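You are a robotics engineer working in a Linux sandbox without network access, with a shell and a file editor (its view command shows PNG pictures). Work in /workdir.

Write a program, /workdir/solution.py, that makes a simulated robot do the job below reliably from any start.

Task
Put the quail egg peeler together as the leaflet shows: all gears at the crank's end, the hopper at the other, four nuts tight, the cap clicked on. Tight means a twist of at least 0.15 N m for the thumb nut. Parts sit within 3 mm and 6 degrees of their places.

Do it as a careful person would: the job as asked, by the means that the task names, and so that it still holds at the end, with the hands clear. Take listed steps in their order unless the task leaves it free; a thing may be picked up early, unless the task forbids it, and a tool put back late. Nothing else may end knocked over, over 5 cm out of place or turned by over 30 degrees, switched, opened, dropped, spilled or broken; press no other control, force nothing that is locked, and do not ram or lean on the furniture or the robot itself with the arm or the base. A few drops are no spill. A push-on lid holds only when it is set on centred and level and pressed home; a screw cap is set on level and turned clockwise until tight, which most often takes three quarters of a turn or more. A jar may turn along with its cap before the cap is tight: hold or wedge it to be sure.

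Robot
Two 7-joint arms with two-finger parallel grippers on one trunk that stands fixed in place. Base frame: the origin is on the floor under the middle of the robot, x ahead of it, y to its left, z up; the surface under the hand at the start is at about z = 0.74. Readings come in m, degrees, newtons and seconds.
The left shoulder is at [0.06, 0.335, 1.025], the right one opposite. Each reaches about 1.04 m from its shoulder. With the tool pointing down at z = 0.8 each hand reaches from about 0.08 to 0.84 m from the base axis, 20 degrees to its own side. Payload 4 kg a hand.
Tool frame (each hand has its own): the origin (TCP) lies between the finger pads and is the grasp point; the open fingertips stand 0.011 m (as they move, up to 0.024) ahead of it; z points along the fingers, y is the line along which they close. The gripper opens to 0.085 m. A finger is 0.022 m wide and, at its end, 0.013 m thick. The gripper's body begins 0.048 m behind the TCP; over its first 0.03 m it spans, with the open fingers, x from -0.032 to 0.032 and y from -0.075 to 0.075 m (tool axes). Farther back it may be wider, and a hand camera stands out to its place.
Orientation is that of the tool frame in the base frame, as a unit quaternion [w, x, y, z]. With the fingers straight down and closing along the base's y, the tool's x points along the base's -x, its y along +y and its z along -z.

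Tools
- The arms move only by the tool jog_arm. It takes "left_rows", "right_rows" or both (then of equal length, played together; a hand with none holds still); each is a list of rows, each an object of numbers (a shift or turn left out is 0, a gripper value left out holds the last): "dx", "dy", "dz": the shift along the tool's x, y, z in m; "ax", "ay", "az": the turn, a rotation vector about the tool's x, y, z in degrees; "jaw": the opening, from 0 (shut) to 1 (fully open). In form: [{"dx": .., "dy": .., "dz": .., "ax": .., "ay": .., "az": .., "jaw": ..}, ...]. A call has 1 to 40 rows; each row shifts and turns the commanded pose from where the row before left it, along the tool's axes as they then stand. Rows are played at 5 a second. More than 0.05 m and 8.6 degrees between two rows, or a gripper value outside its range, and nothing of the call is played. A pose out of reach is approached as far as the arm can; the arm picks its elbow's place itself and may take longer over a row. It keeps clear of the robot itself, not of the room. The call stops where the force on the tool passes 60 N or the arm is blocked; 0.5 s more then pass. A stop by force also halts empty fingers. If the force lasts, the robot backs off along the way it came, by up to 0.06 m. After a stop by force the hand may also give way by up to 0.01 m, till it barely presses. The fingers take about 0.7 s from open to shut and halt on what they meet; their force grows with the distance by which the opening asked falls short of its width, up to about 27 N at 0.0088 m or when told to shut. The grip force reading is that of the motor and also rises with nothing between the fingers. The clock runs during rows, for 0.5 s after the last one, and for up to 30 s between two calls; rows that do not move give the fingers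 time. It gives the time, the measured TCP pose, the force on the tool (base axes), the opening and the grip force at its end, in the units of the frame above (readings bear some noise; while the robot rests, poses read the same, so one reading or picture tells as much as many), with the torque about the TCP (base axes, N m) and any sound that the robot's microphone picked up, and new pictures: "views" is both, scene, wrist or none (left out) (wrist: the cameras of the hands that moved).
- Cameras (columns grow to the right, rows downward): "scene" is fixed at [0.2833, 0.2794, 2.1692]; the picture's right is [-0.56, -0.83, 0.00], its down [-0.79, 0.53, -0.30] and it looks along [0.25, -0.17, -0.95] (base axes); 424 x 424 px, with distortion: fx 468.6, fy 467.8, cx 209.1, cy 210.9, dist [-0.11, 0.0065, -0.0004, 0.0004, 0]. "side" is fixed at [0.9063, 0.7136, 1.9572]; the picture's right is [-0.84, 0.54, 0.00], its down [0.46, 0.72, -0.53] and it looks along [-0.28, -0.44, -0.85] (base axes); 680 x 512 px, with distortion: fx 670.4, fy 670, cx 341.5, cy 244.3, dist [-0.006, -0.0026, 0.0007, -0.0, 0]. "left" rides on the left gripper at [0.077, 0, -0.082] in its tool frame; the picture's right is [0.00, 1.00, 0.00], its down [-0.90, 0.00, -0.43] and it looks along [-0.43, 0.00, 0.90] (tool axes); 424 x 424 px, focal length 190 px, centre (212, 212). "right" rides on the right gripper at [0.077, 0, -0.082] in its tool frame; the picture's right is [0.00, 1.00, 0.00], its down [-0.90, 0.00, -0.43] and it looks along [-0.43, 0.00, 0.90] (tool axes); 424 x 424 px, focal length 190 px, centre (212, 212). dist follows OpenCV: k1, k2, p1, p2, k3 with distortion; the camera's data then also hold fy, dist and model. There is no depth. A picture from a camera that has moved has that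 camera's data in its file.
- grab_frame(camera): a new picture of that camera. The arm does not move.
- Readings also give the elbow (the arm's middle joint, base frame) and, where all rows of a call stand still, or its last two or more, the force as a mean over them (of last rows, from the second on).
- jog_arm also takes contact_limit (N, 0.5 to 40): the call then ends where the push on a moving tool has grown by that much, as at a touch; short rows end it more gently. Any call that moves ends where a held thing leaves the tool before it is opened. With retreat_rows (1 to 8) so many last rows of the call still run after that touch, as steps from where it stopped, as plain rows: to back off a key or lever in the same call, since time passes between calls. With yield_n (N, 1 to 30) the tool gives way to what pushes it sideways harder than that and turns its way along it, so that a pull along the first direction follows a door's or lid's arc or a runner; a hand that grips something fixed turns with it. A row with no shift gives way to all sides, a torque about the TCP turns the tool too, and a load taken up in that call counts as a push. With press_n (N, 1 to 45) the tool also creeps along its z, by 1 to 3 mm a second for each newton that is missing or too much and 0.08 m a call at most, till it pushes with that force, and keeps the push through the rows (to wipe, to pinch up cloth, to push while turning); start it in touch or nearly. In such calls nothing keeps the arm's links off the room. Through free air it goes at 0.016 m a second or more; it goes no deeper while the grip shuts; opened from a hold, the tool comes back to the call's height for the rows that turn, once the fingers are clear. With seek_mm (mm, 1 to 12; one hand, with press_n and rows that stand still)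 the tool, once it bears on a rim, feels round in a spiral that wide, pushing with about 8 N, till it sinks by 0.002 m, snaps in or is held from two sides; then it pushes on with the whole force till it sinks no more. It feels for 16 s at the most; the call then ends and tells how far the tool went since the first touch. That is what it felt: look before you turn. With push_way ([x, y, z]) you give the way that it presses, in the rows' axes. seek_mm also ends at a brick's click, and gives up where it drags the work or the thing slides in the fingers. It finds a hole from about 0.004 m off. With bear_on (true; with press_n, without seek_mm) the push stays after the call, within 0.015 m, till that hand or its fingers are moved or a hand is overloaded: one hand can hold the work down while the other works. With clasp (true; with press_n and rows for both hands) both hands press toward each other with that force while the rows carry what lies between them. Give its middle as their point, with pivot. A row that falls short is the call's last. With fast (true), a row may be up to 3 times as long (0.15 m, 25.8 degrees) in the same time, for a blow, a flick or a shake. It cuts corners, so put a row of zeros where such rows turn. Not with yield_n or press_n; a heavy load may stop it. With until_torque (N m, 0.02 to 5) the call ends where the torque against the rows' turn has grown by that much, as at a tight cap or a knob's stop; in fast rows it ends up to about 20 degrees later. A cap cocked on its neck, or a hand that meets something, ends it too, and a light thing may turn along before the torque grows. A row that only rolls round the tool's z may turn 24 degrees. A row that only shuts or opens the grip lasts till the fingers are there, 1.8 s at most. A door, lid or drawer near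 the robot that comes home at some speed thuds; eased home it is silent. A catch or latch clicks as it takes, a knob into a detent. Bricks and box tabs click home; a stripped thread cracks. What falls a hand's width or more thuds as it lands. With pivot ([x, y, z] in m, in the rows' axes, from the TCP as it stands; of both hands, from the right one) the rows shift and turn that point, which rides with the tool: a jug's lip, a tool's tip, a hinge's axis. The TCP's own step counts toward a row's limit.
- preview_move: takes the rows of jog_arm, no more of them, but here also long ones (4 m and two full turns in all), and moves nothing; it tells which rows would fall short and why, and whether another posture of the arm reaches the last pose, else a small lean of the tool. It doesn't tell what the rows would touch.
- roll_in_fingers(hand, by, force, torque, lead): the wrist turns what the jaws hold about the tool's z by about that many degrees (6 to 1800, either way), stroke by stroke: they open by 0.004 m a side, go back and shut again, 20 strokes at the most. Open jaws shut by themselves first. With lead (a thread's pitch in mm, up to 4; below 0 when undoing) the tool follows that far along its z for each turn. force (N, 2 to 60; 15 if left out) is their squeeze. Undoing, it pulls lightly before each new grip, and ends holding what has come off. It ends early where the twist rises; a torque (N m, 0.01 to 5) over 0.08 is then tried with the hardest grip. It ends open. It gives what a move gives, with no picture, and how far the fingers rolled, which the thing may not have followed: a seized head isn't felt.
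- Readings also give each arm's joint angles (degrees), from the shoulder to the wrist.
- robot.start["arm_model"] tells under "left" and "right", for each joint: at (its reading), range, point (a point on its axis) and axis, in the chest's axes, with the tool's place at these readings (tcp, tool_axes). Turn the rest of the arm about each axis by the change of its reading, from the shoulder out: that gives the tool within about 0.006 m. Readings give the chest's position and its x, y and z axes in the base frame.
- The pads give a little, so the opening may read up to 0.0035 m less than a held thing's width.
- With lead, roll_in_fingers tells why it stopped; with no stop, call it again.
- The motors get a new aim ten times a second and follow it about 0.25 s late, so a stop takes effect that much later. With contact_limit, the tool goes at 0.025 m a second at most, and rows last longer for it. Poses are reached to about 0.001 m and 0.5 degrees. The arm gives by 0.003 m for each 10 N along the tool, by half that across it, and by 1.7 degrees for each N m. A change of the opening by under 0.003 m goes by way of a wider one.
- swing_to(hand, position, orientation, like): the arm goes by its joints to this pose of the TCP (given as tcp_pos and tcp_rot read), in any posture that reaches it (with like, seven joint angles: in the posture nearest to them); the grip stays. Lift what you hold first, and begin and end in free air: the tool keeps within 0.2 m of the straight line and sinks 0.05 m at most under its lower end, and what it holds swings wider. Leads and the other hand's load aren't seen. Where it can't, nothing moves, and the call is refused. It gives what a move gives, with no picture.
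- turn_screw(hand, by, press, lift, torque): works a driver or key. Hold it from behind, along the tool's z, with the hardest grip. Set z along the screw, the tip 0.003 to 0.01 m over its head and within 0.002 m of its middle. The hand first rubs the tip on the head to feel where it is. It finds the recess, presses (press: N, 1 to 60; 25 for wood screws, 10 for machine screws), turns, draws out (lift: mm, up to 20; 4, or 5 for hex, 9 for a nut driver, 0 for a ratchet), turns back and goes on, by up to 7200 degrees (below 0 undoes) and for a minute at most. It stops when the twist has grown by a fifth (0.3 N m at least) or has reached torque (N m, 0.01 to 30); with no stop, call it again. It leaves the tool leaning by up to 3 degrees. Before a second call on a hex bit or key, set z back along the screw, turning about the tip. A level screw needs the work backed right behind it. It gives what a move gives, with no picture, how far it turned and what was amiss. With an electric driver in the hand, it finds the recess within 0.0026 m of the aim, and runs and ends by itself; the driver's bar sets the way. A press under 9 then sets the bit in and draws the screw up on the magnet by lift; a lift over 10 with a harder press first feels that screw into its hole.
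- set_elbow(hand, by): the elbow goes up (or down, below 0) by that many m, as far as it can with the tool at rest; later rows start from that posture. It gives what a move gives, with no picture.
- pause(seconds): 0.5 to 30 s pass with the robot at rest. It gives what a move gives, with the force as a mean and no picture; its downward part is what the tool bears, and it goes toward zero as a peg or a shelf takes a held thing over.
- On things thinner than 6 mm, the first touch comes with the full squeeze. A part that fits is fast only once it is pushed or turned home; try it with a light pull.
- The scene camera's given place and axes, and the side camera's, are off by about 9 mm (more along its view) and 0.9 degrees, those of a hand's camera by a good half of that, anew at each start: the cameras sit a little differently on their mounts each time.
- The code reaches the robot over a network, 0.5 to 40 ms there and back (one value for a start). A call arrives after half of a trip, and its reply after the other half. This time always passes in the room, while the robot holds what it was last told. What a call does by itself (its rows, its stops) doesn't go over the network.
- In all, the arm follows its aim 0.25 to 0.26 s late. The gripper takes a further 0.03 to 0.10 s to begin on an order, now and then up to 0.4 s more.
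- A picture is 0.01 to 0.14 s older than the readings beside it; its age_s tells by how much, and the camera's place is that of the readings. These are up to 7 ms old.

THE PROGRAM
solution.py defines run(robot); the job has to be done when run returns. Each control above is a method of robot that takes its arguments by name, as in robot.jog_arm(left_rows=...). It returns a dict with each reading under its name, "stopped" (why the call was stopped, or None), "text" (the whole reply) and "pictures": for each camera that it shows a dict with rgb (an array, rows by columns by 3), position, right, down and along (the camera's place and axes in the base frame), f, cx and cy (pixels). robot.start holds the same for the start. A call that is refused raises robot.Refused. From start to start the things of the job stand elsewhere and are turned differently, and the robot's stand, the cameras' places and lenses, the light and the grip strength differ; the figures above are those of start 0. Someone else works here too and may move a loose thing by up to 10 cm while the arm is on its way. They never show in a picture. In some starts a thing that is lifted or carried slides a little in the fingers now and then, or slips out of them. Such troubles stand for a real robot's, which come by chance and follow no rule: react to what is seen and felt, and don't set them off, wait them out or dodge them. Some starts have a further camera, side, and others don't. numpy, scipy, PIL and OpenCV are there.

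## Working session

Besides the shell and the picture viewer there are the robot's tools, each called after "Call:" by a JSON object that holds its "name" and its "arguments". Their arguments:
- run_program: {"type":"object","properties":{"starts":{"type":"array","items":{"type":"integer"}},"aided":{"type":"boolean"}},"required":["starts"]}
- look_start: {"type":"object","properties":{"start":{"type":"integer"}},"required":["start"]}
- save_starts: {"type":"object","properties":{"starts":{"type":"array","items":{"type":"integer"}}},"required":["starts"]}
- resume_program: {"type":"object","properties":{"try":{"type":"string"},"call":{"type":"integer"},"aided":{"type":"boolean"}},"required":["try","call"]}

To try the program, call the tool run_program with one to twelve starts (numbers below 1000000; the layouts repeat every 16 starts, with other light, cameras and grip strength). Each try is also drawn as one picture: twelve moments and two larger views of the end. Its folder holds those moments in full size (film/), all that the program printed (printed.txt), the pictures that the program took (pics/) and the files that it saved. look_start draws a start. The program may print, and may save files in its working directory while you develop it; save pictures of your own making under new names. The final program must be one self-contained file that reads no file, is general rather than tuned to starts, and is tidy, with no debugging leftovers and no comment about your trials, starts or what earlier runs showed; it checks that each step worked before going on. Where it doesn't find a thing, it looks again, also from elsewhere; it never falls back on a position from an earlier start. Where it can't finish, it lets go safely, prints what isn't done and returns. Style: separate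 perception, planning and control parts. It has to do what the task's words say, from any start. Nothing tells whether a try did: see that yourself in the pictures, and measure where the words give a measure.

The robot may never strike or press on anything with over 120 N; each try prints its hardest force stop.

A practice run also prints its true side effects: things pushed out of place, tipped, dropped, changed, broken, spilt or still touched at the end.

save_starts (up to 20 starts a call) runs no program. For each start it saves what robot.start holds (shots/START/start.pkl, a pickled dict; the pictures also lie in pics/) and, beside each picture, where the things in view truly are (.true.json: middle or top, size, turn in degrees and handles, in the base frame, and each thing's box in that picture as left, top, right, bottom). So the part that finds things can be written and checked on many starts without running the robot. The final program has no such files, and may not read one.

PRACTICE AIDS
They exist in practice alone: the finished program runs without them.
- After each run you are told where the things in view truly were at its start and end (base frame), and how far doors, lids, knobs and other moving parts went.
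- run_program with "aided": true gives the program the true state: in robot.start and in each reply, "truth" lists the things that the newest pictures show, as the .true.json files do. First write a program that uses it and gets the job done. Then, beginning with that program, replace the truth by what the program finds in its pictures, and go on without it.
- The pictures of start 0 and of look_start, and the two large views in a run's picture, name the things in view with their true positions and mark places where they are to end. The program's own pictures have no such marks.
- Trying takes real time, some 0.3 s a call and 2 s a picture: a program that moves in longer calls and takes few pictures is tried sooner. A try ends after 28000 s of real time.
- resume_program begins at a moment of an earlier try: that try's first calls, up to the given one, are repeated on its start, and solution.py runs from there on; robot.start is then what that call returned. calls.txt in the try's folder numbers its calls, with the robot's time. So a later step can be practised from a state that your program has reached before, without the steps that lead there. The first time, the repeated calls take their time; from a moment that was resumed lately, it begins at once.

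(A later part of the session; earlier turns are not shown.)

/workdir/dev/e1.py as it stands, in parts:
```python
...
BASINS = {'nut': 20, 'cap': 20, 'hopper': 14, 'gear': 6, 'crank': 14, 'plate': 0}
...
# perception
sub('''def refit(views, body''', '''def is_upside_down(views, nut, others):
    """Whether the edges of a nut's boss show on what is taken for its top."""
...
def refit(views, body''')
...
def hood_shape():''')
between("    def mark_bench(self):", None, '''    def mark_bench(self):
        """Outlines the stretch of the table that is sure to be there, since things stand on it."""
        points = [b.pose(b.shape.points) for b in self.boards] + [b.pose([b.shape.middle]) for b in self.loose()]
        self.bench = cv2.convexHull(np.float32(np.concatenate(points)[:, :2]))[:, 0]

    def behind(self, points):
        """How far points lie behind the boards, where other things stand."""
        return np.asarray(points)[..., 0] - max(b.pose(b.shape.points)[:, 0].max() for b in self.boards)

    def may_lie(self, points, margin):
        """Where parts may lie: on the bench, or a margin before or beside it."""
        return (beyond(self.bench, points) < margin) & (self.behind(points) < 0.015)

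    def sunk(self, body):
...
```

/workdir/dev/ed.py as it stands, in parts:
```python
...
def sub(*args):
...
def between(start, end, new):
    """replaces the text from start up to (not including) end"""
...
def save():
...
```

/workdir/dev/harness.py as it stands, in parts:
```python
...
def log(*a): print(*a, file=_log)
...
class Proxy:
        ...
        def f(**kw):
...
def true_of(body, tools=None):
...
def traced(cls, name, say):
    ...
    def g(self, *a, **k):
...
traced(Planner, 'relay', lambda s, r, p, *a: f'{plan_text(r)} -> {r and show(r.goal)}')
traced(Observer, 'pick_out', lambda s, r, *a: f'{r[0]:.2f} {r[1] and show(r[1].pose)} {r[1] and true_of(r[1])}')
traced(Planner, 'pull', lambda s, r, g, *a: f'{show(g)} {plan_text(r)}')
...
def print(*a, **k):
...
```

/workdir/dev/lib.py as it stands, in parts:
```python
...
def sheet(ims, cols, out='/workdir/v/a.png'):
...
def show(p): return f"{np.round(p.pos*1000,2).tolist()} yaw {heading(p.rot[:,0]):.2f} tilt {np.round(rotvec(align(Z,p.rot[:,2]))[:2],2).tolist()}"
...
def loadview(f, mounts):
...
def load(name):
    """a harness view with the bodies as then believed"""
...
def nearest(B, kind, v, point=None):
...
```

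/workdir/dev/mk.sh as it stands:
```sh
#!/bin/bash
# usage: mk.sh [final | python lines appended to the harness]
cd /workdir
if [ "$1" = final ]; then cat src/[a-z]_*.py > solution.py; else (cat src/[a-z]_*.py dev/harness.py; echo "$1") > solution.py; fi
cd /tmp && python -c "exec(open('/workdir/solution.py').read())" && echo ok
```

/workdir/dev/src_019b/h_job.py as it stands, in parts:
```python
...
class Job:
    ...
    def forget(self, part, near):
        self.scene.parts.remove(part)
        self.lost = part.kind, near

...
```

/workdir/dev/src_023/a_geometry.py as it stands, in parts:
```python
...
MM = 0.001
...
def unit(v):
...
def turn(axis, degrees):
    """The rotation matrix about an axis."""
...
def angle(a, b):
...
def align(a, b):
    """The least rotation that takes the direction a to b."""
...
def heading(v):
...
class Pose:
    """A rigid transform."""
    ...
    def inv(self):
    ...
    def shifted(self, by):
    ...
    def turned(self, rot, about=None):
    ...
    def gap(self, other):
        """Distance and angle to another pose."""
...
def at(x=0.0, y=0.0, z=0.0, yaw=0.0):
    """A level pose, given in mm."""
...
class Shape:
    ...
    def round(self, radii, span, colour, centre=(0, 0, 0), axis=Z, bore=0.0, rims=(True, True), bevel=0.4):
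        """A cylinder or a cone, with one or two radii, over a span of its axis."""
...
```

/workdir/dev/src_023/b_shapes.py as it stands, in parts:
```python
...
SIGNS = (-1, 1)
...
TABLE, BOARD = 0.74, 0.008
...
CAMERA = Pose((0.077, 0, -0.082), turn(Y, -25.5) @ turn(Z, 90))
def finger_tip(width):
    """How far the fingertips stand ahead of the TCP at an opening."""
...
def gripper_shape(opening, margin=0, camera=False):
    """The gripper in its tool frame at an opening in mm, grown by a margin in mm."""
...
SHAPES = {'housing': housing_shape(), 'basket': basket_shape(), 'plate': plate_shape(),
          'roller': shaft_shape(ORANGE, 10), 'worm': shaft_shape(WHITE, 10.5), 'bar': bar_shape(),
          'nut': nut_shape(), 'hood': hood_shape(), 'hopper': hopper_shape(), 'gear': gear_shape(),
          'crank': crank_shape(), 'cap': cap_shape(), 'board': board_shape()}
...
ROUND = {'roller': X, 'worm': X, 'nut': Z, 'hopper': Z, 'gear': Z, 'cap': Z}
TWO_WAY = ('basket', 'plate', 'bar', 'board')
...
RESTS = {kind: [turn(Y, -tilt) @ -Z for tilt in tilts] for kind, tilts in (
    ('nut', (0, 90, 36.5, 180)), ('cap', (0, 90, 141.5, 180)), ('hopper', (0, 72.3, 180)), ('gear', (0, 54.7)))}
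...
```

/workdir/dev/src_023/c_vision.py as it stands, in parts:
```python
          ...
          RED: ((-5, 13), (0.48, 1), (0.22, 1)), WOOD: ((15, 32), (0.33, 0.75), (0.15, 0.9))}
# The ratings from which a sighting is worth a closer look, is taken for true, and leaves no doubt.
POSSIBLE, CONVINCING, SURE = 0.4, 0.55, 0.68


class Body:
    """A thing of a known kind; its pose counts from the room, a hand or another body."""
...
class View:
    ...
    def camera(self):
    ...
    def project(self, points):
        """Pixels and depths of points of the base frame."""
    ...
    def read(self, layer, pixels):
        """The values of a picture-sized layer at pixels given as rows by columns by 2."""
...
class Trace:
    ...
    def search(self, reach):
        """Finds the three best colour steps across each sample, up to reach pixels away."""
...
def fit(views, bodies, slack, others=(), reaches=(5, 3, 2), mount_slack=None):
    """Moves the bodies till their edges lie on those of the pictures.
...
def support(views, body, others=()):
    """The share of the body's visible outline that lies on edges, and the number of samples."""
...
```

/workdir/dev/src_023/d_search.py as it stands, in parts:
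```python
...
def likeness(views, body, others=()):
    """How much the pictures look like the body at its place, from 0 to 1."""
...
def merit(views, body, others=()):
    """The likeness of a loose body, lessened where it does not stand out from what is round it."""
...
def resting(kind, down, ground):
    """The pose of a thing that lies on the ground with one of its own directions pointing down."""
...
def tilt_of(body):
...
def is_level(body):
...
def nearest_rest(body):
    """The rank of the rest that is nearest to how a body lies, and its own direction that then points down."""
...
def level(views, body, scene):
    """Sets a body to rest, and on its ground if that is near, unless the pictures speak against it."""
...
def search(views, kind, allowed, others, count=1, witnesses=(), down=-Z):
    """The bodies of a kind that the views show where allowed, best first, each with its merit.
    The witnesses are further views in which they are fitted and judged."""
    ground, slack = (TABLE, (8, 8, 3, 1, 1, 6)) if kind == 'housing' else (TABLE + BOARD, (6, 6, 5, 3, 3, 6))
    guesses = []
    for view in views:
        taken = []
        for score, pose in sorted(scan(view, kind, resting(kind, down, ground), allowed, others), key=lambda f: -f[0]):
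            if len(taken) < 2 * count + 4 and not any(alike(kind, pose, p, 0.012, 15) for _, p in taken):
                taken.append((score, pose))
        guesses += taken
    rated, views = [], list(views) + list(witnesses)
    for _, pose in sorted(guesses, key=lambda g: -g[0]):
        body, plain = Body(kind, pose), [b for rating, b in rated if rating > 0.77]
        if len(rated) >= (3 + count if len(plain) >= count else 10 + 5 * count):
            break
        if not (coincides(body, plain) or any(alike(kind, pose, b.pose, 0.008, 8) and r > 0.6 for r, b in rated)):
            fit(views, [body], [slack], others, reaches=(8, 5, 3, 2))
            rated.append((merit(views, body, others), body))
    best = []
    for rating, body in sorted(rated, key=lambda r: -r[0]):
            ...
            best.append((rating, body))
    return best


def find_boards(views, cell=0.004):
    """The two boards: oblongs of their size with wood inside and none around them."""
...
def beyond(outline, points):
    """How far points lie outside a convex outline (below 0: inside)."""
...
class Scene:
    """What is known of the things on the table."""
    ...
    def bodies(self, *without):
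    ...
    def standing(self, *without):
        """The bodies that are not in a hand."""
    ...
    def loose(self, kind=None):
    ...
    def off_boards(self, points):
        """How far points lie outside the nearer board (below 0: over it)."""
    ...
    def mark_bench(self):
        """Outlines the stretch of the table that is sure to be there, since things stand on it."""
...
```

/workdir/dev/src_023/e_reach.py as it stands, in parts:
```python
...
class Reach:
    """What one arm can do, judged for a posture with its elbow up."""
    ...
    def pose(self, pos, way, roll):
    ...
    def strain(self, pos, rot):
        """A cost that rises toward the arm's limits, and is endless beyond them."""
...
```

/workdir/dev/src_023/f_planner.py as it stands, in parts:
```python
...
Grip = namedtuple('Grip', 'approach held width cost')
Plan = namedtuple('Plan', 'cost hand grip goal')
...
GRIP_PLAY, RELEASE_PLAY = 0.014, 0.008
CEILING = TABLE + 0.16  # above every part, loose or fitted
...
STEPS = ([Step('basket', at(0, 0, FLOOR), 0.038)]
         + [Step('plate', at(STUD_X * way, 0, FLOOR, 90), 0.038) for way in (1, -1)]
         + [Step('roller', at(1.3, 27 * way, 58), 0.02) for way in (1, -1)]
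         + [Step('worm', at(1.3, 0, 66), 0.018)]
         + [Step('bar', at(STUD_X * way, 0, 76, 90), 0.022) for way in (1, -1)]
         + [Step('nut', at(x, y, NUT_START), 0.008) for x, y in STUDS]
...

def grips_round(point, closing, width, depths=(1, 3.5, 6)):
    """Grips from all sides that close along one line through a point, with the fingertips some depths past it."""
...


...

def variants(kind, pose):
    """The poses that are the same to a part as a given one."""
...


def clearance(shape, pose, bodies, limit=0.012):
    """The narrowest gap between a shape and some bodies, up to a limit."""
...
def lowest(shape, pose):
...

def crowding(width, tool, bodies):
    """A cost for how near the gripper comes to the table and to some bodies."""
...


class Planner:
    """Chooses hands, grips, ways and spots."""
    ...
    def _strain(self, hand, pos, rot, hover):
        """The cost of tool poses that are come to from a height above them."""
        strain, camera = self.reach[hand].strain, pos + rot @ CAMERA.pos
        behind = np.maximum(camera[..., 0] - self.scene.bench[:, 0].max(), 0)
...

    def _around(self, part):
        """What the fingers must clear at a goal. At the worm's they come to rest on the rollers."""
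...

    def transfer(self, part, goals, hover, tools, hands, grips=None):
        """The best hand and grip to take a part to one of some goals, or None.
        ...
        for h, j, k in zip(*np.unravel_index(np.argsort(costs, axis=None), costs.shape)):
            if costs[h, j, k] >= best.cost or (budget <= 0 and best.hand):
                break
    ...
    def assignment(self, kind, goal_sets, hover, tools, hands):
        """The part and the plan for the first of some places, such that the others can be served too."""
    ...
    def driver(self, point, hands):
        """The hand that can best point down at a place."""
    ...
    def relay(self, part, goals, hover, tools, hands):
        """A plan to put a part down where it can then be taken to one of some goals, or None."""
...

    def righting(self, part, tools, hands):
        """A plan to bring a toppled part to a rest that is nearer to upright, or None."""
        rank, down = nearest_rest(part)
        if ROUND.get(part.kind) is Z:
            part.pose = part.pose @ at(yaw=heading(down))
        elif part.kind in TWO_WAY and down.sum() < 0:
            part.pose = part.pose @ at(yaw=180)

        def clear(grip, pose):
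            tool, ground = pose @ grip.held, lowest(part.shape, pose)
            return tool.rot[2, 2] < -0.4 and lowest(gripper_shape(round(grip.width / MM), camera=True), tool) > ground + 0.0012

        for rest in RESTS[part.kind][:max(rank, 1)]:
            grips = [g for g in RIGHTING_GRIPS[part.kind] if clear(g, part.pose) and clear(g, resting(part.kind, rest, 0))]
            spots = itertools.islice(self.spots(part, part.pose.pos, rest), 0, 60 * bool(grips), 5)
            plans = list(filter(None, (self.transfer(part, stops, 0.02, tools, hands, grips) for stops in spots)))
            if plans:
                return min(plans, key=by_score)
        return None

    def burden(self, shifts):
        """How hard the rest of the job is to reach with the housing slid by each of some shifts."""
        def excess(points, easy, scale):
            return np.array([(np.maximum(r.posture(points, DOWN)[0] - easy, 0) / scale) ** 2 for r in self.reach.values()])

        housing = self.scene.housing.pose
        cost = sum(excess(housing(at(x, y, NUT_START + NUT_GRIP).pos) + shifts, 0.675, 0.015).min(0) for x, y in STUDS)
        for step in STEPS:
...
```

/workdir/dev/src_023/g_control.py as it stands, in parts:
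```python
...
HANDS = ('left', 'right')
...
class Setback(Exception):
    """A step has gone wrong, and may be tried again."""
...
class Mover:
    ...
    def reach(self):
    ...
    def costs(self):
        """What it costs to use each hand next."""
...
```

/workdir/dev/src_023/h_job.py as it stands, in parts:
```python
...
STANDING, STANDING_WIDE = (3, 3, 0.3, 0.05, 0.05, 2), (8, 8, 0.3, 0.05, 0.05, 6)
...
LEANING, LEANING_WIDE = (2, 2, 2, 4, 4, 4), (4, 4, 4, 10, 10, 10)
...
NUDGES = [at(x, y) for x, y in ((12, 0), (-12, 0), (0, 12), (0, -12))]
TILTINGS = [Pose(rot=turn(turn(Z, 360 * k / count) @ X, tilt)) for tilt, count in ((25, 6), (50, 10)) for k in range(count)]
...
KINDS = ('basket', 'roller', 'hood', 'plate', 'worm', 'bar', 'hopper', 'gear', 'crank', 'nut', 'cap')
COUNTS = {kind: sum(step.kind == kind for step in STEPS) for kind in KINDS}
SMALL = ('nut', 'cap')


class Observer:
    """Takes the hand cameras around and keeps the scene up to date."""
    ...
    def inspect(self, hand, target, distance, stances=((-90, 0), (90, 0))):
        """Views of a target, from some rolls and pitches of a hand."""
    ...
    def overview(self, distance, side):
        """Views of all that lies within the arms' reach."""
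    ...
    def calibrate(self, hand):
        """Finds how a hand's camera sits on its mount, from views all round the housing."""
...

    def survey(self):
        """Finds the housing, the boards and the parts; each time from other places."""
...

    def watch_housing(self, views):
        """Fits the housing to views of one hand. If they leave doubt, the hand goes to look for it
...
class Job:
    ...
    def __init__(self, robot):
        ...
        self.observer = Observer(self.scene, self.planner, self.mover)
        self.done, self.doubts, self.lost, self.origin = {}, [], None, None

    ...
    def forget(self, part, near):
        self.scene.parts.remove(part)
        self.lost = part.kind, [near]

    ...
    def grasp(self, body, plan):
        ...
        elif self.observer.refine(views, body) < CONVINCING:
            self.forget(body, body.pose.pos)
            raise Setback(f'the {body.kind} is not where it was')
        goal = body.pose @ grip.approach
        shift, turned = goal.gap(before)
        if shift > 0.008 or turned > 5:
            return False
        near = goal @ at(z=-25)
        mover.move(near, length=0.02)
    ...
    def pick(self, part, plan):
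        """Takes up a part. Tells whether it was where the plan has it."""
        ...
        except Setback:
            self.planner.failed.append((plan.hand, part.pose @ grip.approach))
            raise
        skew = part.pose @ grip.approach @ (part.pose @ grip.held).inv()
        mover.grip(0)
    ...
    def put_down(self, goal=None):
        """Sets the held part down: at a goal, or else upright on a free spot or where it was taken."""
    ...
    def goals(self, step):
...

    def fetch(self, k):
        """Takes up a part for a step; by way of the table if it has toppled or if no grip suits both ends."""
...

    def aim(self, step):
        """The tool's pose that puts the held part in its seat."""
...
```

```bash
cd /workdir; cat > dev/e2.py <<'E'
exec(open('dev/e1.py').read().split('between("    def mark_bench')[0])
between("    def mark_bench(self):", None, '''    def mark_bench(self):
        """Outlines the stretch of the table that is sure to be there, since things stand on it."""
        points = [b.pose(b.shape.points) for b in self.boards] + [b.pose([b.shape.middle]) for b in self.loose()]
        self.bench = cv2.convexHull(np.float32(np.concatenate(points)[:, :2]))[:, 0]

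    def behind(self, points):
        """How far points lie behind the boards, where other things stand."""
        return points[..., 0] - max(b.pose(b.shape.points)[:, 0].max() for b in self.boards)

    def near_bench(self, margin):
        """A test for the places on the bench, or within a margin before or beside it."""
        return lambda points: (beyond(self.bench, points) < margin) & (self.behind(points) < 0.015)
''')
# planner
between("def grips_round(", "def variants(", '''def grips_round(point, closing, width, depths=(1, 2.5, 4, 6), length=6):
    """Grips from all sides that close along one line through a point, with the fingertips some depths past it.
    The pads meet the part over a length along its z; all in mm."""
    grips, start = [], unit(np.cross(closing, X + Y + Z))
    for way, pitch, depth, aside in itertools.product(SIGNS, range(0, 360, 6), depths, (0, -3.5, 3.5, -7, 7)):
        along = turn(closing, pitch) @ start
        rot = np.c_[np.cross(closing * way, along), closing * way, along]
        held = Pose(np.array(point) * MM, rot) @ at(x=aside, z=depth - finger_tip(width * MM) / MM)
        shallow = max(8 - depth - abs(along[2]) * length / 2, 0)
        grips.append(Grip(held, held, width * MM, (shallow / 2) ** 2 + (aside / 5) ** 2))
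    return grips


# The grips by which a toppled part is turned about the line along which they close.
RIGHTING_GRIPS = {
    'nut': grips_round((0, 0, 9), Y, 23.2), 'cap': grips_round((0, 0, 8), Y, 18),
    'hopper': grips_round((0, 0, 41.5), Y, 58, (4, 8)) + grips_round((0, 0, 7), Y, 34.2, (4, 8)),
    'gear': grips_round((0, 0, 41), Y, 20), 'crank': grips_round((52, 0, 26), X, 17.6),
    'plate': grips_round((0, 0, 33), Z, 66, (-2, 1, 3), 0)
    + [g for way in SIGNS for g in grips_round((38 * way, 0, 40), Y, 12, (10,))],
}


''')
sub('''def crowding(width''', '''def headroom(grip, shape, pose):
    """How far the gripper stays above the ground on which a part stands that it holds."""
    return lowest(gripper_shape(round(grip.width / MM), camera=True), pose @ grip.held) - lowest(shape, pose)


def crowding(width''')
between("        strain, camera = self.reach[hand].strain", "    def _around(", '''        strain, camera, wrist = self.reach[hand].strain, pos + rot @ CAMERA.pos, pos - rot[..., 2] * 0.25
        sides = self.scene.bench[:, 1]
        outside = np.maximum(np.abs(wrist[..., 1] - (sides.min() + sides.max()) / 2) - np.ptp(sides) / 2, 0)
        outside += np.maximum(self.scene.behind(wrist), 0)
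        return ((strain(pos, rot) + strain(pos + Z * hover, rot)) / 2 + (1 + rot[..., 2, 2]) * 12
                + (np.maximum(self.scene.behind(camera), 0) / 0.015) ** 2
                + (outside / 0.02) ** 2 * np.clip((CEILING + 0.06 - wrist[..., 2]) / 0.05, 0, 1))

''')
sub("(budget <= 0 and best.hand)", "budget <= (0 if best.hand else -400)")
between("    def righting(self", "    def burden(", '''    def righting(self, part, tools, hands):
        """A plan to turn a toppled part so far that it falls into a rest nearer to upright, or None."""
        rank, down = nearest_rest(part)
        if ROUND.get(part.kind) is Z:
            part.pose = part.pose @ at(yaw=heading(down))
        elif part.kind in TWO_WAY and down.sum() < 0:
            part.pose = part.pose @ at(yaw=180)
        holds = [g for g in RIGHTING_GRIPS[part.kind]
                 if part.pose.rot[2] @ g.held.rot[:, 2] < -0.45 and headroom(g, part.shape, part.pose) > 0.002]
        for rest in RESTS[part.kind][:max(rank, 1)]:
            goal, grips = resting(part.kind, rest, 0), []  # these grips hold the part as if it had fallen already
            for share, grip in itertools.product((0, 0.5, 1), holds):
                short = turn(np.cross(rest, -part.pose.rot[2]), BASINS[part.kind] * share)
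                landing = goal @ Pose(rot=short.T)
                landing = landing.shifted(-Z * lowest(part.shape, landing))
                drop = max(0.0015 - headroom(grip, part.shape, landing), 0)
                tool = landing.shifted(Z * drop) @ grip.held
                if drop < 0.006 and tool.rot[2, 2] < -0.35:
                    grips.append(grip._replace(held=goal.inv() @ tool, cost=grip.cost + 2 * share ** 2 + (drop / 0.002) ** 2))
            spots = itertools.islice(self.spots(part, part.pose.pos, rest), 0, 80 * bool(grips), 5)
            plans = list(filter(None, (self.transfer(part, stops, 0.02, tools, hands, grips) for stops in spots)))
            if plans:
                cost, hand, grip, goal = min(plans, key=by_score)
                return Plan(cost, hand, grip._replace(held=grip.approach), goal @ grip.held @ grip.approach.inv())
        return None

''')
# observer
between("    def survey(self):", "    def watch_housing(", '''    def lacks(self, kind):
        """How many parts of a kind have yet to be found."""
        return sum(step.kind == kind for step in STEPS) - sum(part.kind == kind for part in self.scene.parts)

    def survey(self):
        """Finds the boards and the loose parts, and at first the housing; each time from other places."""
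        scene, count, fresh = self.scene, self.surveys, not self.scene.boards
        self.surveys += 1
        wide, close, around = self.overview(0.37 + 0.03 * (count % 3), (-1) ** count), [], []
        if fresh:
            found = search(wide, 'housing', lambda spots: np.abs(spots[:, 0] - 0.6) < 0.35, ())
            if not found or found[0][0] < POSSIBLE:
                raise Setback('the housing is not seen')
            scene.housing = found[0][1]
        else:
            self.watch_housing(wide)
        boards = sorted(find_boards(wide), key=lambda b: b.pose.pos[1])
        if len(boards) < 2:
            raise Setback('the boards with the parts are not seen')
        for hand, board in zip(HANDS[::-1], boards):
            around += self.calibrate(hand) if fresh else []
            close += self.inspect(hand, board.pose.pos - X * 0.03, 0.29)
        scene.boards = boards
        scene.parts = [p for p in scene.parts if p.parent or clearance(p.shape, p.pose, [scene.housing]) < 0.001]
        scene.mark_bench()
        doubts = self.spot_parts(wide, close, around)
        marks = scene.loose('roller') + scene.loose('worm') if fresh else [scene.rack]
        scene.rack = min(boards, key=lambda b: sum(b.pose.gap(mark.pose)[0] for mark in marks))
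        for kind in filter(self.lacks, KINDS):
            self.follow_up(kind, doubts[kind] + self.sightings(close, kind, 0.05))
        scene.mark_bench()

    def spot_parts(self, wide, close, around):
        """Enters the upright parts that are surely seen. Returns, for each kind, the doubtful sightings."""
        scene, views, doubts, known = self.scene, wide + close, {}, len(self.scene.parts)
        for kind in filter(self.lacks, KINDS):
            scanned = views + around if kind in SMALL else views if kind == 'bar' else wide
            found = search(scanned, kind, scene.near_bench(0.05), scene.bodies(), self.lacks(kind),
                           witnesses=[v for v in views if v not in scanned])
            sure = [part for rating, part in found[:self.lacks(kind)] if rating > (PLAIN if kind in SMALL else SURE)]
            doubts[kind] = found[len(sure):]
            scene.parts += sure
        for board in scene.boards:
            fit(views, [board], [(5, 5, 0.01, 0.01, 0.01, 2)], scene.bodies())
        for part in scene.parts[known:]:
            self.refine(views, part)
        return doubts

    def refine(self, views, body):
        """Fits a loose body; a small one may lean on a board's edge. Returns its likeness."""
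        others, slack = self.scene.bodies(body), STANDING if is_level(body) else LEANING
        if body.kind in SMALL and abs(self.scene.off_boards(body.pose.pos)) < 0.02:
            refit(views, body, others, slack, LEANING_WIDE, NUDGES + TILTINGS)
        else:
            refit(views, body, others, slack, STANDING_WIDE if is_level(body) else LEANING_WIDE, NUDGES)
        if body.kind == 'nut' and abs(body.pose.rot[2, 2]) > 0.85:
            settle_side(views, body, others)
        level(views, body, self.scene)
        return likeness(views, body, others)

    def sightings(self, views, kind, margin):
        """What some views may show of further parts of a kind, upright or toppled, each with its merit."""
        return [found for down in RESTS.get(kind, [-Z])
                for found in search(views, kind, self.scene.near_bench(margin), self.scene.bodies(), down=down)[:2]
                if found[0] > POSSIBLE]

    def follow_up(self, kind, sightings):
        """Takes a closer look at the likeliest sightings, till no part of a kind is lacking."""
        visited = []
        for rating, part in sorted(sightings, key=by_score, reverse=True):
            new = all(np.linalg.norm(part.pose.pos - spot) > 0.02 for spot in visited)
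            if rating > POSSIBLE and new and self.lacks(kind) and len(visited) < 6:
                visited.append(part.pose.pos)
                self.make_out(kind, part.pose(part.shape.middle))

    def make_out(self, kind, spot):
        """Looks round a spot from three sides, and enters the part of a kind that lies there. Tells whether one does."""
        others = self.scene.bodies()
        for _ in range(2):
            target = np.array([*spot[:2], TABLE])
            views = self.inspect(self.planner.driver(target + Z * 0.15, self.mover.costs()), target,
                                 0.21 + SHAPES[kind].radius / 2, THREE_SIDES)
            parts = [part for _, part in self.sightings(views, kind, 0.15)]
            for part in parts:
                self.refine(views, part)
            rating, part = max(((merit(views, p, others), p) for p in parts), key=by_score, default=(0, None))
            if rating < CONVINCING:
                return False
            spot = part.pose(part.shape.middle)
            if np.linalg.norm((spot - target)[:2]) < 0.06:
                break
        if rating < 0.6 or sum(likeness([view], part, others) > POSSIBLE for view in views) < 2:
            return False
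        self.scene.parts.append(part)
        return True

    def comb(self, kind):
        """Looks all over the bench for a part of a kind."""
        middles = [b.pose.pos for b in [self.scene.housing] + self.scene.boards]
        if not any(self.make_out(kind, middle + X * x) for x in (-0.12, 0.04) for middle in middles):
            raise Setback(f'no {kind} is seen')

''')
sub("COUNTS = {kind: sum(step.kind == kind for step in STEPS) for kind in KINDS}\n", "")
sub("SMALL = ('nut', 'cap')\n", "SMALL = ('nut', 'cap')\n# The rolls and pitches of a hand that show a place from three sides.\nTHREE_SIDES = (-120, 15), (0, -10), (120, 15)\n")
sub("""# The ratings from which a sighting is worth a closer look, is taken for true, and leaves no doubt.
POSSIBLE, CONVINCING, SURE = 0.4, 0.55, 0.68""", """# The ratings from which a sighting is worth a closer look, is taken for true, and leaves no doubt
# about a large part or a small one.
POSSIBLE, CONVINCING, SURE, PLAIN = 0.4, 0.55, 0.68, 0.77""")
sub("if rating > 0.77]", "if rating > PLAIN]")
between("def is_upside_down(", "def refit(", '''def boss_shows(views, nut, others):
    """The share of a boss's edges that show on the top of a nut that is taken to be upright."""
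    twin = Body('nut', nut.pose @ NUT_FLIP, nut.parent)
    (share, count), (twin_share, twin_count) = (support(views, body, others) for body in (nut, twin))
    return (twin_share * twin_count - share * count) / max(twin_count - count, 5)


def settle_side(views, nut, others):
    """Settles which side of a nut that lies about level is up."""
    if nut.pose.rot[2, 2] < 0:
        nut.pose = nut.pose @ NUT_FLIP
    if boss_shows(views, nut, others) > 0.5:
        nut.pose = nut.pose @ NUT_FLIP


''')
# job
sub("self.done, self.doubts, self.lost, self.origin = {}, [], None, None", """self.done, self.doubts, self.origin = {}, [], None
        self.lost, self.stale = None, False  # a part to look for with the place to look, and whether things have moved""")
sub("self.lost = part.kind, [near]", "self.lost = part.kind, near")
sub("""            self.forget(body, body.pose.pos)
            raise Setback(f'the {body.kind} is not where it was')""", """            self.scene.parts.remove(body)
            raise Setback(f'the {body.kind} is not where it was')""")
sub("""        if shift > 0.008 or turned > 5:
            return False""", """        if shift > 0.008 or turned > 5:
            self.stale |= shift > 0.008 and body.kind in RACKED
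            return False""")
sub("""            self.planner.failed.append((plan.hand, part.pose @ grip.approach))
""", """            self.planner.failed.append((plan.hand, part.pose @ grip.approach))
            self.stale = True
""")
sub("SMALL = ('nut', 'cap')\n", "SMALL, RACKED = ('nut', 'cap'), ('plate', 'roller', 'worm', 'bar')\n")
between("    def fetch(self, k):", "    def aim(self", '''    def catch_up(self, kind):
        """Looks for what has been lost or moved, and makes sure that a loose part of a kind is known."""
        lost, self.lost = self.lost, None
        if (lost and not self.observer.make_out(*lost)) or self.stale:
            self.observer.survey()
            self.stale = False
        if not self.scene.loose(kind):
            self.observer.comb(kind)

    def fetch(self, k):
        """Takes up a part for a step; by way of the table if it has toppled or if no grip suits both ends."""
        step, mover, planner = STEPS[k], self.mover, self.planner
        for _ in range(8):
            self.catch_up(step.kind)
            goal_sets = [self.goals(s) for s in STEPS[k:] if s.kind == step.kind]
            tools, hands = self.rig.tools(), mover.costs()
            part, plan = planner.assignment(step.kind, goal_sets, step.hover, tools, hands)
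            detour = None
            if part.kind in RESTS and tilt_of(part) > (40 if plan else 10):
                detour = planner.righting(part, tools, hands)
            if not plan and not detour:
                detour = planner.relay(part, goal_sets[0], step.hover, tools, hands)
            if not plan and not detour:
                break
            if self.pick(part, detour or plan):
                if not detour:
                    return
                self.put_down(detour.goal)
                self.forget(part, part.pose(part.shape.middle))
        self.stale = True
        raise Setback(f'there is no way to take the {step.kind} to its place')

''')
sub("""traced(Observer, 'pick_out', lambda s, r, *a: f'{r[0]:.2f} {r[1] and show(r[1].pose)} {r[1] and true_of(r[1])}')""",
    """traced(Observer, 'make_out', lambda s, r, k, p: f'{k} near {np.round(p[:2]*1000).tolist()} ' + (f'{show(s.scene.parts[-1].pose)} {true_of(s.scene.parts[-1])}' if r else 'NONE'))
_boss = boss_shows
def boss_shows(*a):
    r = _boss(*a); log(f'  boss {r:.2f}'); return r""")
save()
E
python dev/e2.py && dev/mk.sh && cat > dev/t26.py <<'E'
# boss test on all pre-grasp views of nuts
exec(open('/workdir/dev/lib.py').read())
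import re
res=[]
for run in sorted(glob.glob('/workdir/runs/02[03]_*')):
    L=open(run+'/log.txt').read().split('\n'); name=os.path.basename(run)
    for i,l in enumerate(L):
        if l.startswith('  refine nut') and 'picture' in L[i-2] and 'picture' not in L[i-4]:
            v,B=load(name+'/'+re.search(r'v\d+',L[i-2]).group()); b=nearest([b for b in B if b.parent is None],'nut',v,v.tools[v.hand]([0,0,.09]))
            if abs(b.pose.rot[2,2])<.85: continue
            o=[x for x in B if x is not b]; r=refit([v],b,o,STANDING,STANDING_WIDE); res.append((round(boss_shows([v],b,o),2),round(r,2),v.name))
res.sort(); print(len(res),[float(r[0]) for r in res]); print(res[-4:]); print(sorted(float(r[1]) for r in res))
E
python dev/t26.py
```

```text
saved
ok
69 [-0.11, -0.1, -0.08, -0.07, -0.07, -0.07, -0.06, -0.06, -0.05, -0.05, -0.05, -0.04, -0.04, -0.04, -0.03, -0.03, -0.03, -0.03, -0.02, -0.02, -0.02, -0.01, -0.01, -0.0, 0.01, 0.02, 0.02, 0.02, 0.02, 0.02, 0.02, 0.02, 0.03, 0.03, 0.03, 0.03, 0.04, 0.05, 0.05, 0.06, 0.07, 0.08, 0.08, 0.08, 0.09, 0.09, 0.09, 0.1, 0.1, 0.12, 0.12, 0.14, 0.14, 0.15, 0.16, 0.16, 0.16, 0.17, 0.21, 0.26, 0.35, 0.35, 0.39, 0.44, 0.62, 0.69, 0.72, 0.83, 0.83]
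[(np.float64(0.69), np.float64(0.61), '020_start52/v090'), (np.float64(0.72), np.float64(0.6), '020_start52/v092'), (np.float64(0.83), np.float64(0.55), '020_start52/v086'), (np.float64(0.83), np.float64(0.6), '020_start52/v091')]
[0.07, 0.18, 0.2, 0.5, 0.54, 0.55, 0.57, 0.6, 0.6, 0.6, 0.61, 0.64, 0.7, 0.7, 0.72, 0.75, 0.78, 0.78, 0.81, 0.81, 0.81, 0.81, 0.82, 0.82, 0.82, 0.82, 0.82, 0.82, 0.83, 0.83, 0.83, 0.83, 0.83, 0.84, 0.84, 0.84, 0.84, 0.84, 0.84, 0.85, 0.85, 0.85, 0.85, 0.85, 0.85, 0.86, 0.86, 0.86, 0.86, 0.87, 0.87, 0.87, 0.87, 0.87, 0.87, 0.87, 0.87, 0.87, 0.88, 0.88, 0.88, 0.89, 0.89, 0.89, 0.89, 0.89, 0.89, 0.9, 0.91]
```

```bash
cd /workdir; cat >> dev/t26.py <<'E'
for r in res:
    if r[0]>.15 or r[1]<.75: print(float(r[0]),float(r[1]),r[2])
for ns in (['v078'],['v079'],['v080'],['v078','v079']):
  for z in (.74,.7345):
    V=[load('023_start76/'+n) for n in ns]; vs=[v for v,B in V]; o=[b for b in V[0][1] if b.kind!='nut' or b.parent]
    b=Body('nut',Pose([.4528,-.3512,z])); r=refit(vs,b,o,STANDING,STANDING_WIDE); print(ns,z,round(r,2),round(boss_shows(vs,b,o),2))
E
python dev/t26.py | tail -n +4
```

```text
-0.07 0.64 020_start52/v077
-0.07 0.7 020_start51/v058
0.12 0.7 020_start55/v074
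0.16 0.07 023_start79/v076
0.16 0.72 023_start79/v059
0.16 0.85 023_start78/v070
0.17 0.18 023_start79/v057
0.21 0.86 020_start50/v070
0.26 0.2 023_start79/v079
0.35 0.54 020_start52/v093
0.35 0.6 020_start52/v089
0.39 0.57 020_start52/v088
0.44 0.82 023_start76/v080
0.62 0.5 020_start52/v087
0.69 0.61 020_start52/v090
0.72 0.6 020_start52/v092
0.83 0.55 020_start52/v086
0.83 0.6 020_start52/v091
['v078'] 0.74 0.83 0.42
['v078'] 0.7345 0.85 0.5
['v079'] 0.74 0.81 0.79
['v079'] 0.7345 0.87 0.72
['v080'] 0.74 0.76 0.76
['v080'] 0.7345 0.84 1.01
['v078', 'v079'] 0.74 0.79 0.66
['v078', 'v079'] 0.7345 0.89 0.64
```

```bash
cd /workdir; sed -i 's/if boss_shows(views, nut, others) > 0.5:/if boss_shows(views, nut, others) > 0.33:/' src/d_search.py; cat > dev/t25.py <<'E'
# offline test of the righting planner
exec(open('/workdir/dev/lib.py').read())
S=pickle.load(open('/workdir/shots/4/start.pkl','rb'))
chest=Pose(S['chest position'],np.transpose(S['chest axes'])); reach={h:Reach(S['arm_model'][h],chest) for h in HANDS}
v,B=load(sys.argv[1]); sc=Scene(); sc.housing=B[0]; sc.boards=B[1:3]; sc.parts=[b for b in B[3:] if not b.held]; sc.rack=B[1]; sc.mark_bench(); pl=Planner(sc,reach)
rng=np.random.default_rng(int(sys.argv[2]))
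for kind in sys.argv[3:] or RESTS:
  for down in RESTS[kind][1:]:
    part=Body(kind,Pose()); poses=next(itertools.islice(pl.spots(part,np.array([rng.uniform(.4,.7),rng.uniform(-.2,.3)]),down),0,1)); part.pose=poses[rng.integers(len(poses))]; sc.parts.append(part); txt=str(np.round(part.pose.pos[:2]*1000).tolist()); t0=time.time()
    while tilt_of(part)>5:
        r=pl.righting(part,v.tools,dict.fromkeys(HANDS,0))
        if not r: txt+=' FAIL'; break
        txt+=f" [{r.hand[0]} cost {r.cost:.0f} gc {r.grip.cost:.1f} w {r.grip.width*1000:.0f} tilts {angle((part.pose@r.grip.held).rot[:,2],-Z):.0f} {angle((r.goal@r.grip.held).rot[:,2],-Z):.0f} -> {np.round(r.goal.pos[:2]*1000).tolist()} {angle(r.goal.rot[:,2],Z):.0f} z {(lowest(part.shape,r.goal)-TABLE)*1000:.1f}]"; part.pose=r.goal
        d=min([turn(Z,y)@q for q in RESTS[kind][:2] for y in ([heading(-part.pose.rot[2])] if ROUND.get(kind) is Z else (0,180))],key=lambda q:angle(q,-part.pose.rot[2]))
        part.pose=part.pose.turned(align(part.pose.rot@d,-Z),part.pose(part.shape.middle)); part.pose=part.pose.shifted(Z*(TABLE+BOARD*(sc.off_boards(part.pose.pos)<0)-lowest(part.shape,part.pose)))
    sc.parts.remove(part); print(kind,round(angle(down,-Z)),txt,f'{time.time()-t0:.0f}s',flush=True)
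E
(OMP_NUM_THREADS=1 timeout 560 python dev/t25.py 023_start76/v070 1 > /tmp/a.txt 2>&1 &); cat > dev/q.py <<'E'
exec(open('/workdir/dev/lib.py').read())
for run,kind in (('023_start70','nut'),('023_start79','nut'),('023_start76','nut'),('020_start49','cap'),('020_start58','nut')):
    v,B=load(run+'/v017'); M=v.mounts
    V=[loadview(f'/workdir/runs/{run}/v{k:03d}.pkl',M) for k in range(1,17)]; close=V[8:10]+V[14:16]
    sc=Scene(); sc.housing=B[0]; sc.boards=B[1:3]; sc.parts=B[3:]; sc.mark_bench(); ob=Observer(sc,None,None); t0=time.time()
    print(run,[np.round(b.pose.pos*1000).tolist() for b in sc.loose(kind)], [t['centre'] for t in v.truth if 'nut' in t['name']])
    for r,p in sorted(ob.sightings(close,kind,.05),key=lambda f:-f[0]): print('   ',round(r,2),show(p.pose))
    print(time.time()-t0)
E
OMP_NUM_THREADS=1 python dev/q.py; sleep 45; cat /tmp/a.txt
```

```text
023_start70 [[441.0, -166.0, 748.0], [420.0, -209.0, 748.0], [422.0, -89.0, 748.0]] [[0.41, -0.042, 0.751], [0.421, -0.089, 0.755], [0.44, -0.166, 0.755]]
    0.68 [412.46, -42.1, 758.8] yaw -179.88 tilt [59.01, -168.59]
    0.49 [486.49, 399.83, 758.88] yaw -179.98 tilt [166.84, -66.72]
    0.42 [498.51, 515.02, 763.43] yaw 94.88 tilt [90.94, -16.4]
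    0.4 [412.63, -27.18, 750.63] yaw 0.80 tilt [-1.18, 0.91]
25.198474407196045
023_start79 [[431.0, -168.0, 748.0], [386.0, -117.0, 740.0], [402.0, -229.0, 740.0]] [[0.387, -0.117, 0.747], [0.431, -0.169, 0.755], [0.403, -0.229, 0.748]]
    0.46 [397.39, -93.65, 758.6] yaw -129.28 tilt [72.79, -49.83]
    0.4 [573.43, 319.56, 759.22] yaw -179.86 tilt [-97.74, -150.99]
19.801661014556885
023_start76 [[381.0, -151.0, 740.0], [390.0, -197.0, 740.0], [411.0, -63.0, 740.0], [454.0, -351.0, 752.0]] [[0.412, -0.062, 0.747], [0.382, -0.151, 0.747], [0.391, -0.197, 0.747]]
    0.62 [424.53, -75.51, 759.21] yaw 151.78 tilt [-47.96, -75.23]
    0.46 [502.61, 372.68, 756.01] yaw 179.62 tilt [166.93, 64.14]
    0.41 [538.95, 449.67, 751.97] yaw 179.81 tilt [170.9, 52.24]
25.043940782546997
020_start49 [[743.0, -314.0, 750.0]] [[0.434, -0.219, 0.755], [0.433, -0.26, 0.755], [0.41, -0.31, 0.755]]
    0.64 [413.22, 71.04, 741.29] yaw 0.06 tilt [0.07, -0.01]
    0.53 [414.17, 69.14, 753.48] yaw -110.66 tilt [-85.95, 27.61]
    0.45 [417.42, 79.01, 758.77] yaw 56.43 tilt [119.05, -78.21]
    0.41 [412.34, 68.73, 754.69] yaw -29.93 tilt [86.37, 25.05]
22.814362049102783
020_start58 [[390.0, -401.0, 740.0], [349.0, -210.0, 740.0], [355.0, -139.0, 744.0]] [[0.351, -0.141, 0.75], [0.35, -0.211, 0.749], [0.353, -0.266, 0.751]]
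    0.63 [354.65, -264.84, 756.9] yaw -179.91 tilt [139.92, -112.37]
    0.44 [454.11, 429.45, 759.24] yaw -179.70 tilt [-146.3, 104.12]
    0.41 [522.4, 432.64, 759.74] yaw -119.39 tilt [81.63, -36.75]
19.335259199142456
nut 90 [503.0, 360.0] [l cost 11 gc 2.9 w 23 tilts 15 55 -> [720.0, -30.0] 20 z 0.0] 7s
nut 47 [686.0, -34.0] [r cost 6 gc 2.5 w 23 tilts 4 31 -> [720.0, 180.0] 20 z 0.0] 7s
nut 180 [450.0, 300.0] [l cost 17 gc 7.2 w 23 tilts 15 55 -> [720.0, 97.0] 110 z 1.3] [r cost 10 gc 3.4 w 23 tilts 45 25 -> [660.0, -30.0] 20 z 0.2] 13s
cap 90 [572.0, -38.0] FAIL 19s
cap 142 [691.0, 65.0] [r cost 6 gc 2.2 w 18 tilts 24 17 -> [474.0, -24.0] 100 z 0.0] [r cost 13 gc 5.8 w 18 tilts 39 31 -> [720.0, 180.0] 20 z 0.5] 22s
cap 180 [630.0, -30.0] [l cost 2 gc 0.8 w 18 tilts 9 20 -> [513.0, 475.0] 152 z 8.0] [l cost 13 gc 5.8 w 18 tilts 39 31 -> [660.0, -30.0] 20 z 0.5] 36s
hopper 72 [706.0, -16.0] [l cost 5 gc 0.5 w 58 tilts 21 44 -> [540.0, 420.0] 7 z 8.0] 2s
hopper 180 [660.0, -0.0] FAIL 6s
gear 55 [679.0, -5.0] [r cost 3 gc 0.0 w 20 tilts 22 33 -> [690.0, -0.0] 0 z 0.0] 3s
crank 90 [715.0, 199.0] FAIL 14s
crank 90 [702.0, 89.0] [l cost 10 gc 2.6 w 18 tilts 27 49 -> [665.0, -30.0] 14 z 0.0] 11s
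plate 90 [501.0, 358.0] [l cost 8 gc 0.0 w 12 tilts 51 39 -> [660.0, -30.0] 0 z 0.0] 2s
plate 90 [573.0, 450.0] [l cost 27 gc 14.2 w 66 tilts 33 57 -> [526.0, 449.0] 90 z 8.0] [l cost 7 gc 0.0 w 12 tilts 45 45 -> [720.0, 150.0] 0 z 0.0] 11s
```

```bash
cd /workdir; python - <<'E'
s=open('dev/t25.py').read()
s=s.replace("rng=np","""_t=Planner.transfer
def transfer(self,part,goals,hover,tools,hands,grips=None):
    global LAST
    LAST=grips,goals; return _t(self,part,goals,hover,tools,hands,grips)
Planner.transfer=transfer; LAST=None
def why(part):
    if not LAST: return ''
    G=LAST[0]; P=[part.pose@g.approach for g in G]; st=np.min([pl._strain(h,np.array([p.pos for p in P]),np.array([p.rot for p in P]),.008) for h in HANDS],0)
    ok=[k for k in np.argsort(st)[:150] if np.isfinite(st[k]) and np.isfinite(crowding(G[k].width+GRIP_PLAY,P[k],sc.standing()))]
    return f' grips {len(G)} reachable {np.isfinite(st).sum()} free {len(ok)} tilts {sorted({round(angle(p.rot[:,2],-Z)) for p in P})} down {np.round(part.pose.rot[:,2],2)}'
rng=np""",1).replace("txt+=' FAIL'","txt+=' FAIL'+why(part)").replace("t0=time.time()","t0=time.time(); LAST=None")
open('dev/t25.py','w').write(s)
E
(OMP_NUM_THREADS=1 timeout 560 python dev/t25.py 023_start76/v070 2 nut nut cap hopper crank > /tmp/a.txt 2>&1 &); OMP_NUM_THREADS=1 timeout 560 python dev/t25.py 023_start64/v085 3 cap hopper gear crank hopper crank; sleep 20; cat /tmp/a.txt
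```

```text
cap 90 [478.0, 142.0] [l cost 13 gc 5.8 w 18 tilts 39 31 -> [750.0, -90.0] 20 z 0.5] 7s
cap 142 [689.0, -85.0] [r cost 5 gc 3.1 w 18 tilts 12 19 -> [743.0, -86.0] 110 z 0.0] FAIL grips 165 reachable 0 free 0 tilts [3, 9, 15, 21, 27, 33, 39, 45, 51, 57, 63] down [ 0.87 -0.5  -0.  ] 24s
cap 180 [480.0, 150.0] [l cost 12 gc 4.2 w 18 tilts 15 55 -> [748.0, 8.0] 110 z 0.0] FAIL grips 165 reachable 0 free 0 tilts [3, 9, 15, 21, 27, 33, 39, 45, 51, 57, 63] down [ 0.26 -0.97 -0.  ] 23s
hopper 72 [679.0, -79.0] [r cost 9 gc 0.5 w 58 tilts 3 68 -> [720.0, -60.0] 7 z 0.0] 8s
hopper 180 [690.0, -30.0] [r cost 14 gc 2.0 w 34 tilts 51 43 -> [744.0, -22.0] 86 z 0.0] [r cost 28 gc 13.1 w 34 tilts 9 67 -> [720.0, -60.0] 14 z 5.5] 25s
gear 55 [557.0, 260.0] [l cost 4 gc 0.0 w 20 tilts 40 15 -> [750.0, 150.0] 0 z 0.0] 7s
crank 90 [702.0, -89.0] [l cost 11 gc 2.6 w 18 tilts 27 49 -> [552.0, 408.0] 14 z 8.0] 12s
crank 90 [702.0, -31.0] [l cost 25 gc 15.1 w 18 tilts 21 55 -> [532.0, 227.0] 14 z 13.7] 25s
hopper 72 [491.0, 311.0] [l cost 6 gc 0.5 w 58 tilts 21 44 -> [750.0, -60.0] 7 z 0.0] 6s
hopper 180 [510.0, 270.0] [l cost 13 gc 2.0 w 34 tilts 39 55 -> [744.0, 112.0] 86 z 0.0] [l cost 14 gc 2.0 w 58 tilts 9 67 -> [750.0, -0.0] 14 z 0.0] 13s
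crank 90 [686.0, -61.0] [l cost 15 gc 5.7 w 18 tilts 27 49 -> [552.0, 348.0] 14 z 8.0] 20s
crank 90 [535.0, 221.0] [l cost 10 gc 1.1 w 18 tilts 27 56 -> [726.0, 24.0] 7 z 0.0] 7s
nut 90 [485.0, -35.0] [r cost 12 gc 3.9 w 23 tilts 27 43 -> [720.0, 150.0] 20 z 0.8] 12s
nut 47 [449.0, -25.0] [r cost 2 gc 0.9 w 23 tilts 26 11 -> [690.0, -30.0] 10 z 0.0] 13s
nut 180 [630.0, -30.0] [r cost 15 gc 6.1 w 23 tilts 9 61 -> [720.0, -37.0] 110 z 0.0] [l cost 10 gc 3.2 w 23 tilts 51 19 -> [720.0, 30.0] 20 z 0.0] 23s
nut 90 [473.0, -0.0] FAIL grips 336 reachable 218 free 0 tilts [3, 9, 15, 21, 27, 33, 39, 45, 51, 57, 63] down [1. 0. 0.] 39s
nut 47 [575.0, -29.0] [l cost 3 gc 0.9 w 23 tilts 26 11 -> [690.0, 180.0] 10 z 0.0] 13s
nut 180 [600.0, -30.0] FAIL grips 18 reachable 18 free 0 tilts [3, 9, 15, 21, 27] down [-0.  0. -1.] 7s
cap 90 [660.0, 219.0] [l cost 17 gc 5.7 w 18 tilts 3 67 -> [690.0, 30.0] 20 z 3.4] 19s
cap 142 [513.0, -25.0] [l cost 5 gc 3.1 w 18 tilts 12 19 -> [658.0, 8.0] 110 z 0.0] [r cost 13 gc 5.8 w 18 tilts 39 31 -> [720.0, 210.0] 20 z 0.5] 21s
```

```bash
cd /workdir; cat > dev/q.py <<'E'
exec(open('/workdir/dev/lib.py').read())
ims=[]
for n in ('023_start76/v075','023_start76/v076','023_start79/v072','023_start79/v071'):
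    v,B=load(n); b=B[1]; P=b.pose if b.pose.rot[0,0]>0 else b.pose@at(yaw=180)
    print(show(P),np.round(P.inv()(v.camera.pos)*1000))
    y,x=np.mgrid[130:-130:-.6,-170:170:.6]; g=P(np.stack([x,y,0*x+8],-1)*MM); im=Image.fromarray(v.read(v.image,v.project(g)[0]).clip(0,255).astype(np.uint8)); d=ImageDraw.Draw(im)
    for t in range(-150,151,50):
        for u in range(-100,101,50): p=np.array([(t+170)/.6,(130-u)/.6]); d.ellipse([*(p-1.5),*(p+1.5)],fill=(0,255,0))
    ims.append(im)
sheet(ims,2)
E
python dev/q.py
```

```text
[577.51, -200.18, 740.0] yaw 1.32 tilt [0.0, -0.0] [-127. -179.  246.]
[577.51, -200.18, 740.0] yaw 1.32 tilt [0.0, -0.0] [-128. -117.  247.]
[578.45, -215.25, 740.0] yaw 1.47 tilt [-0.0, 0.0] [-120.   65.  247.]
[578.45, -215.25, 740.0] yaw 1.47 tilt [-0.0, 0.0] [-174.   36.  246.]
```

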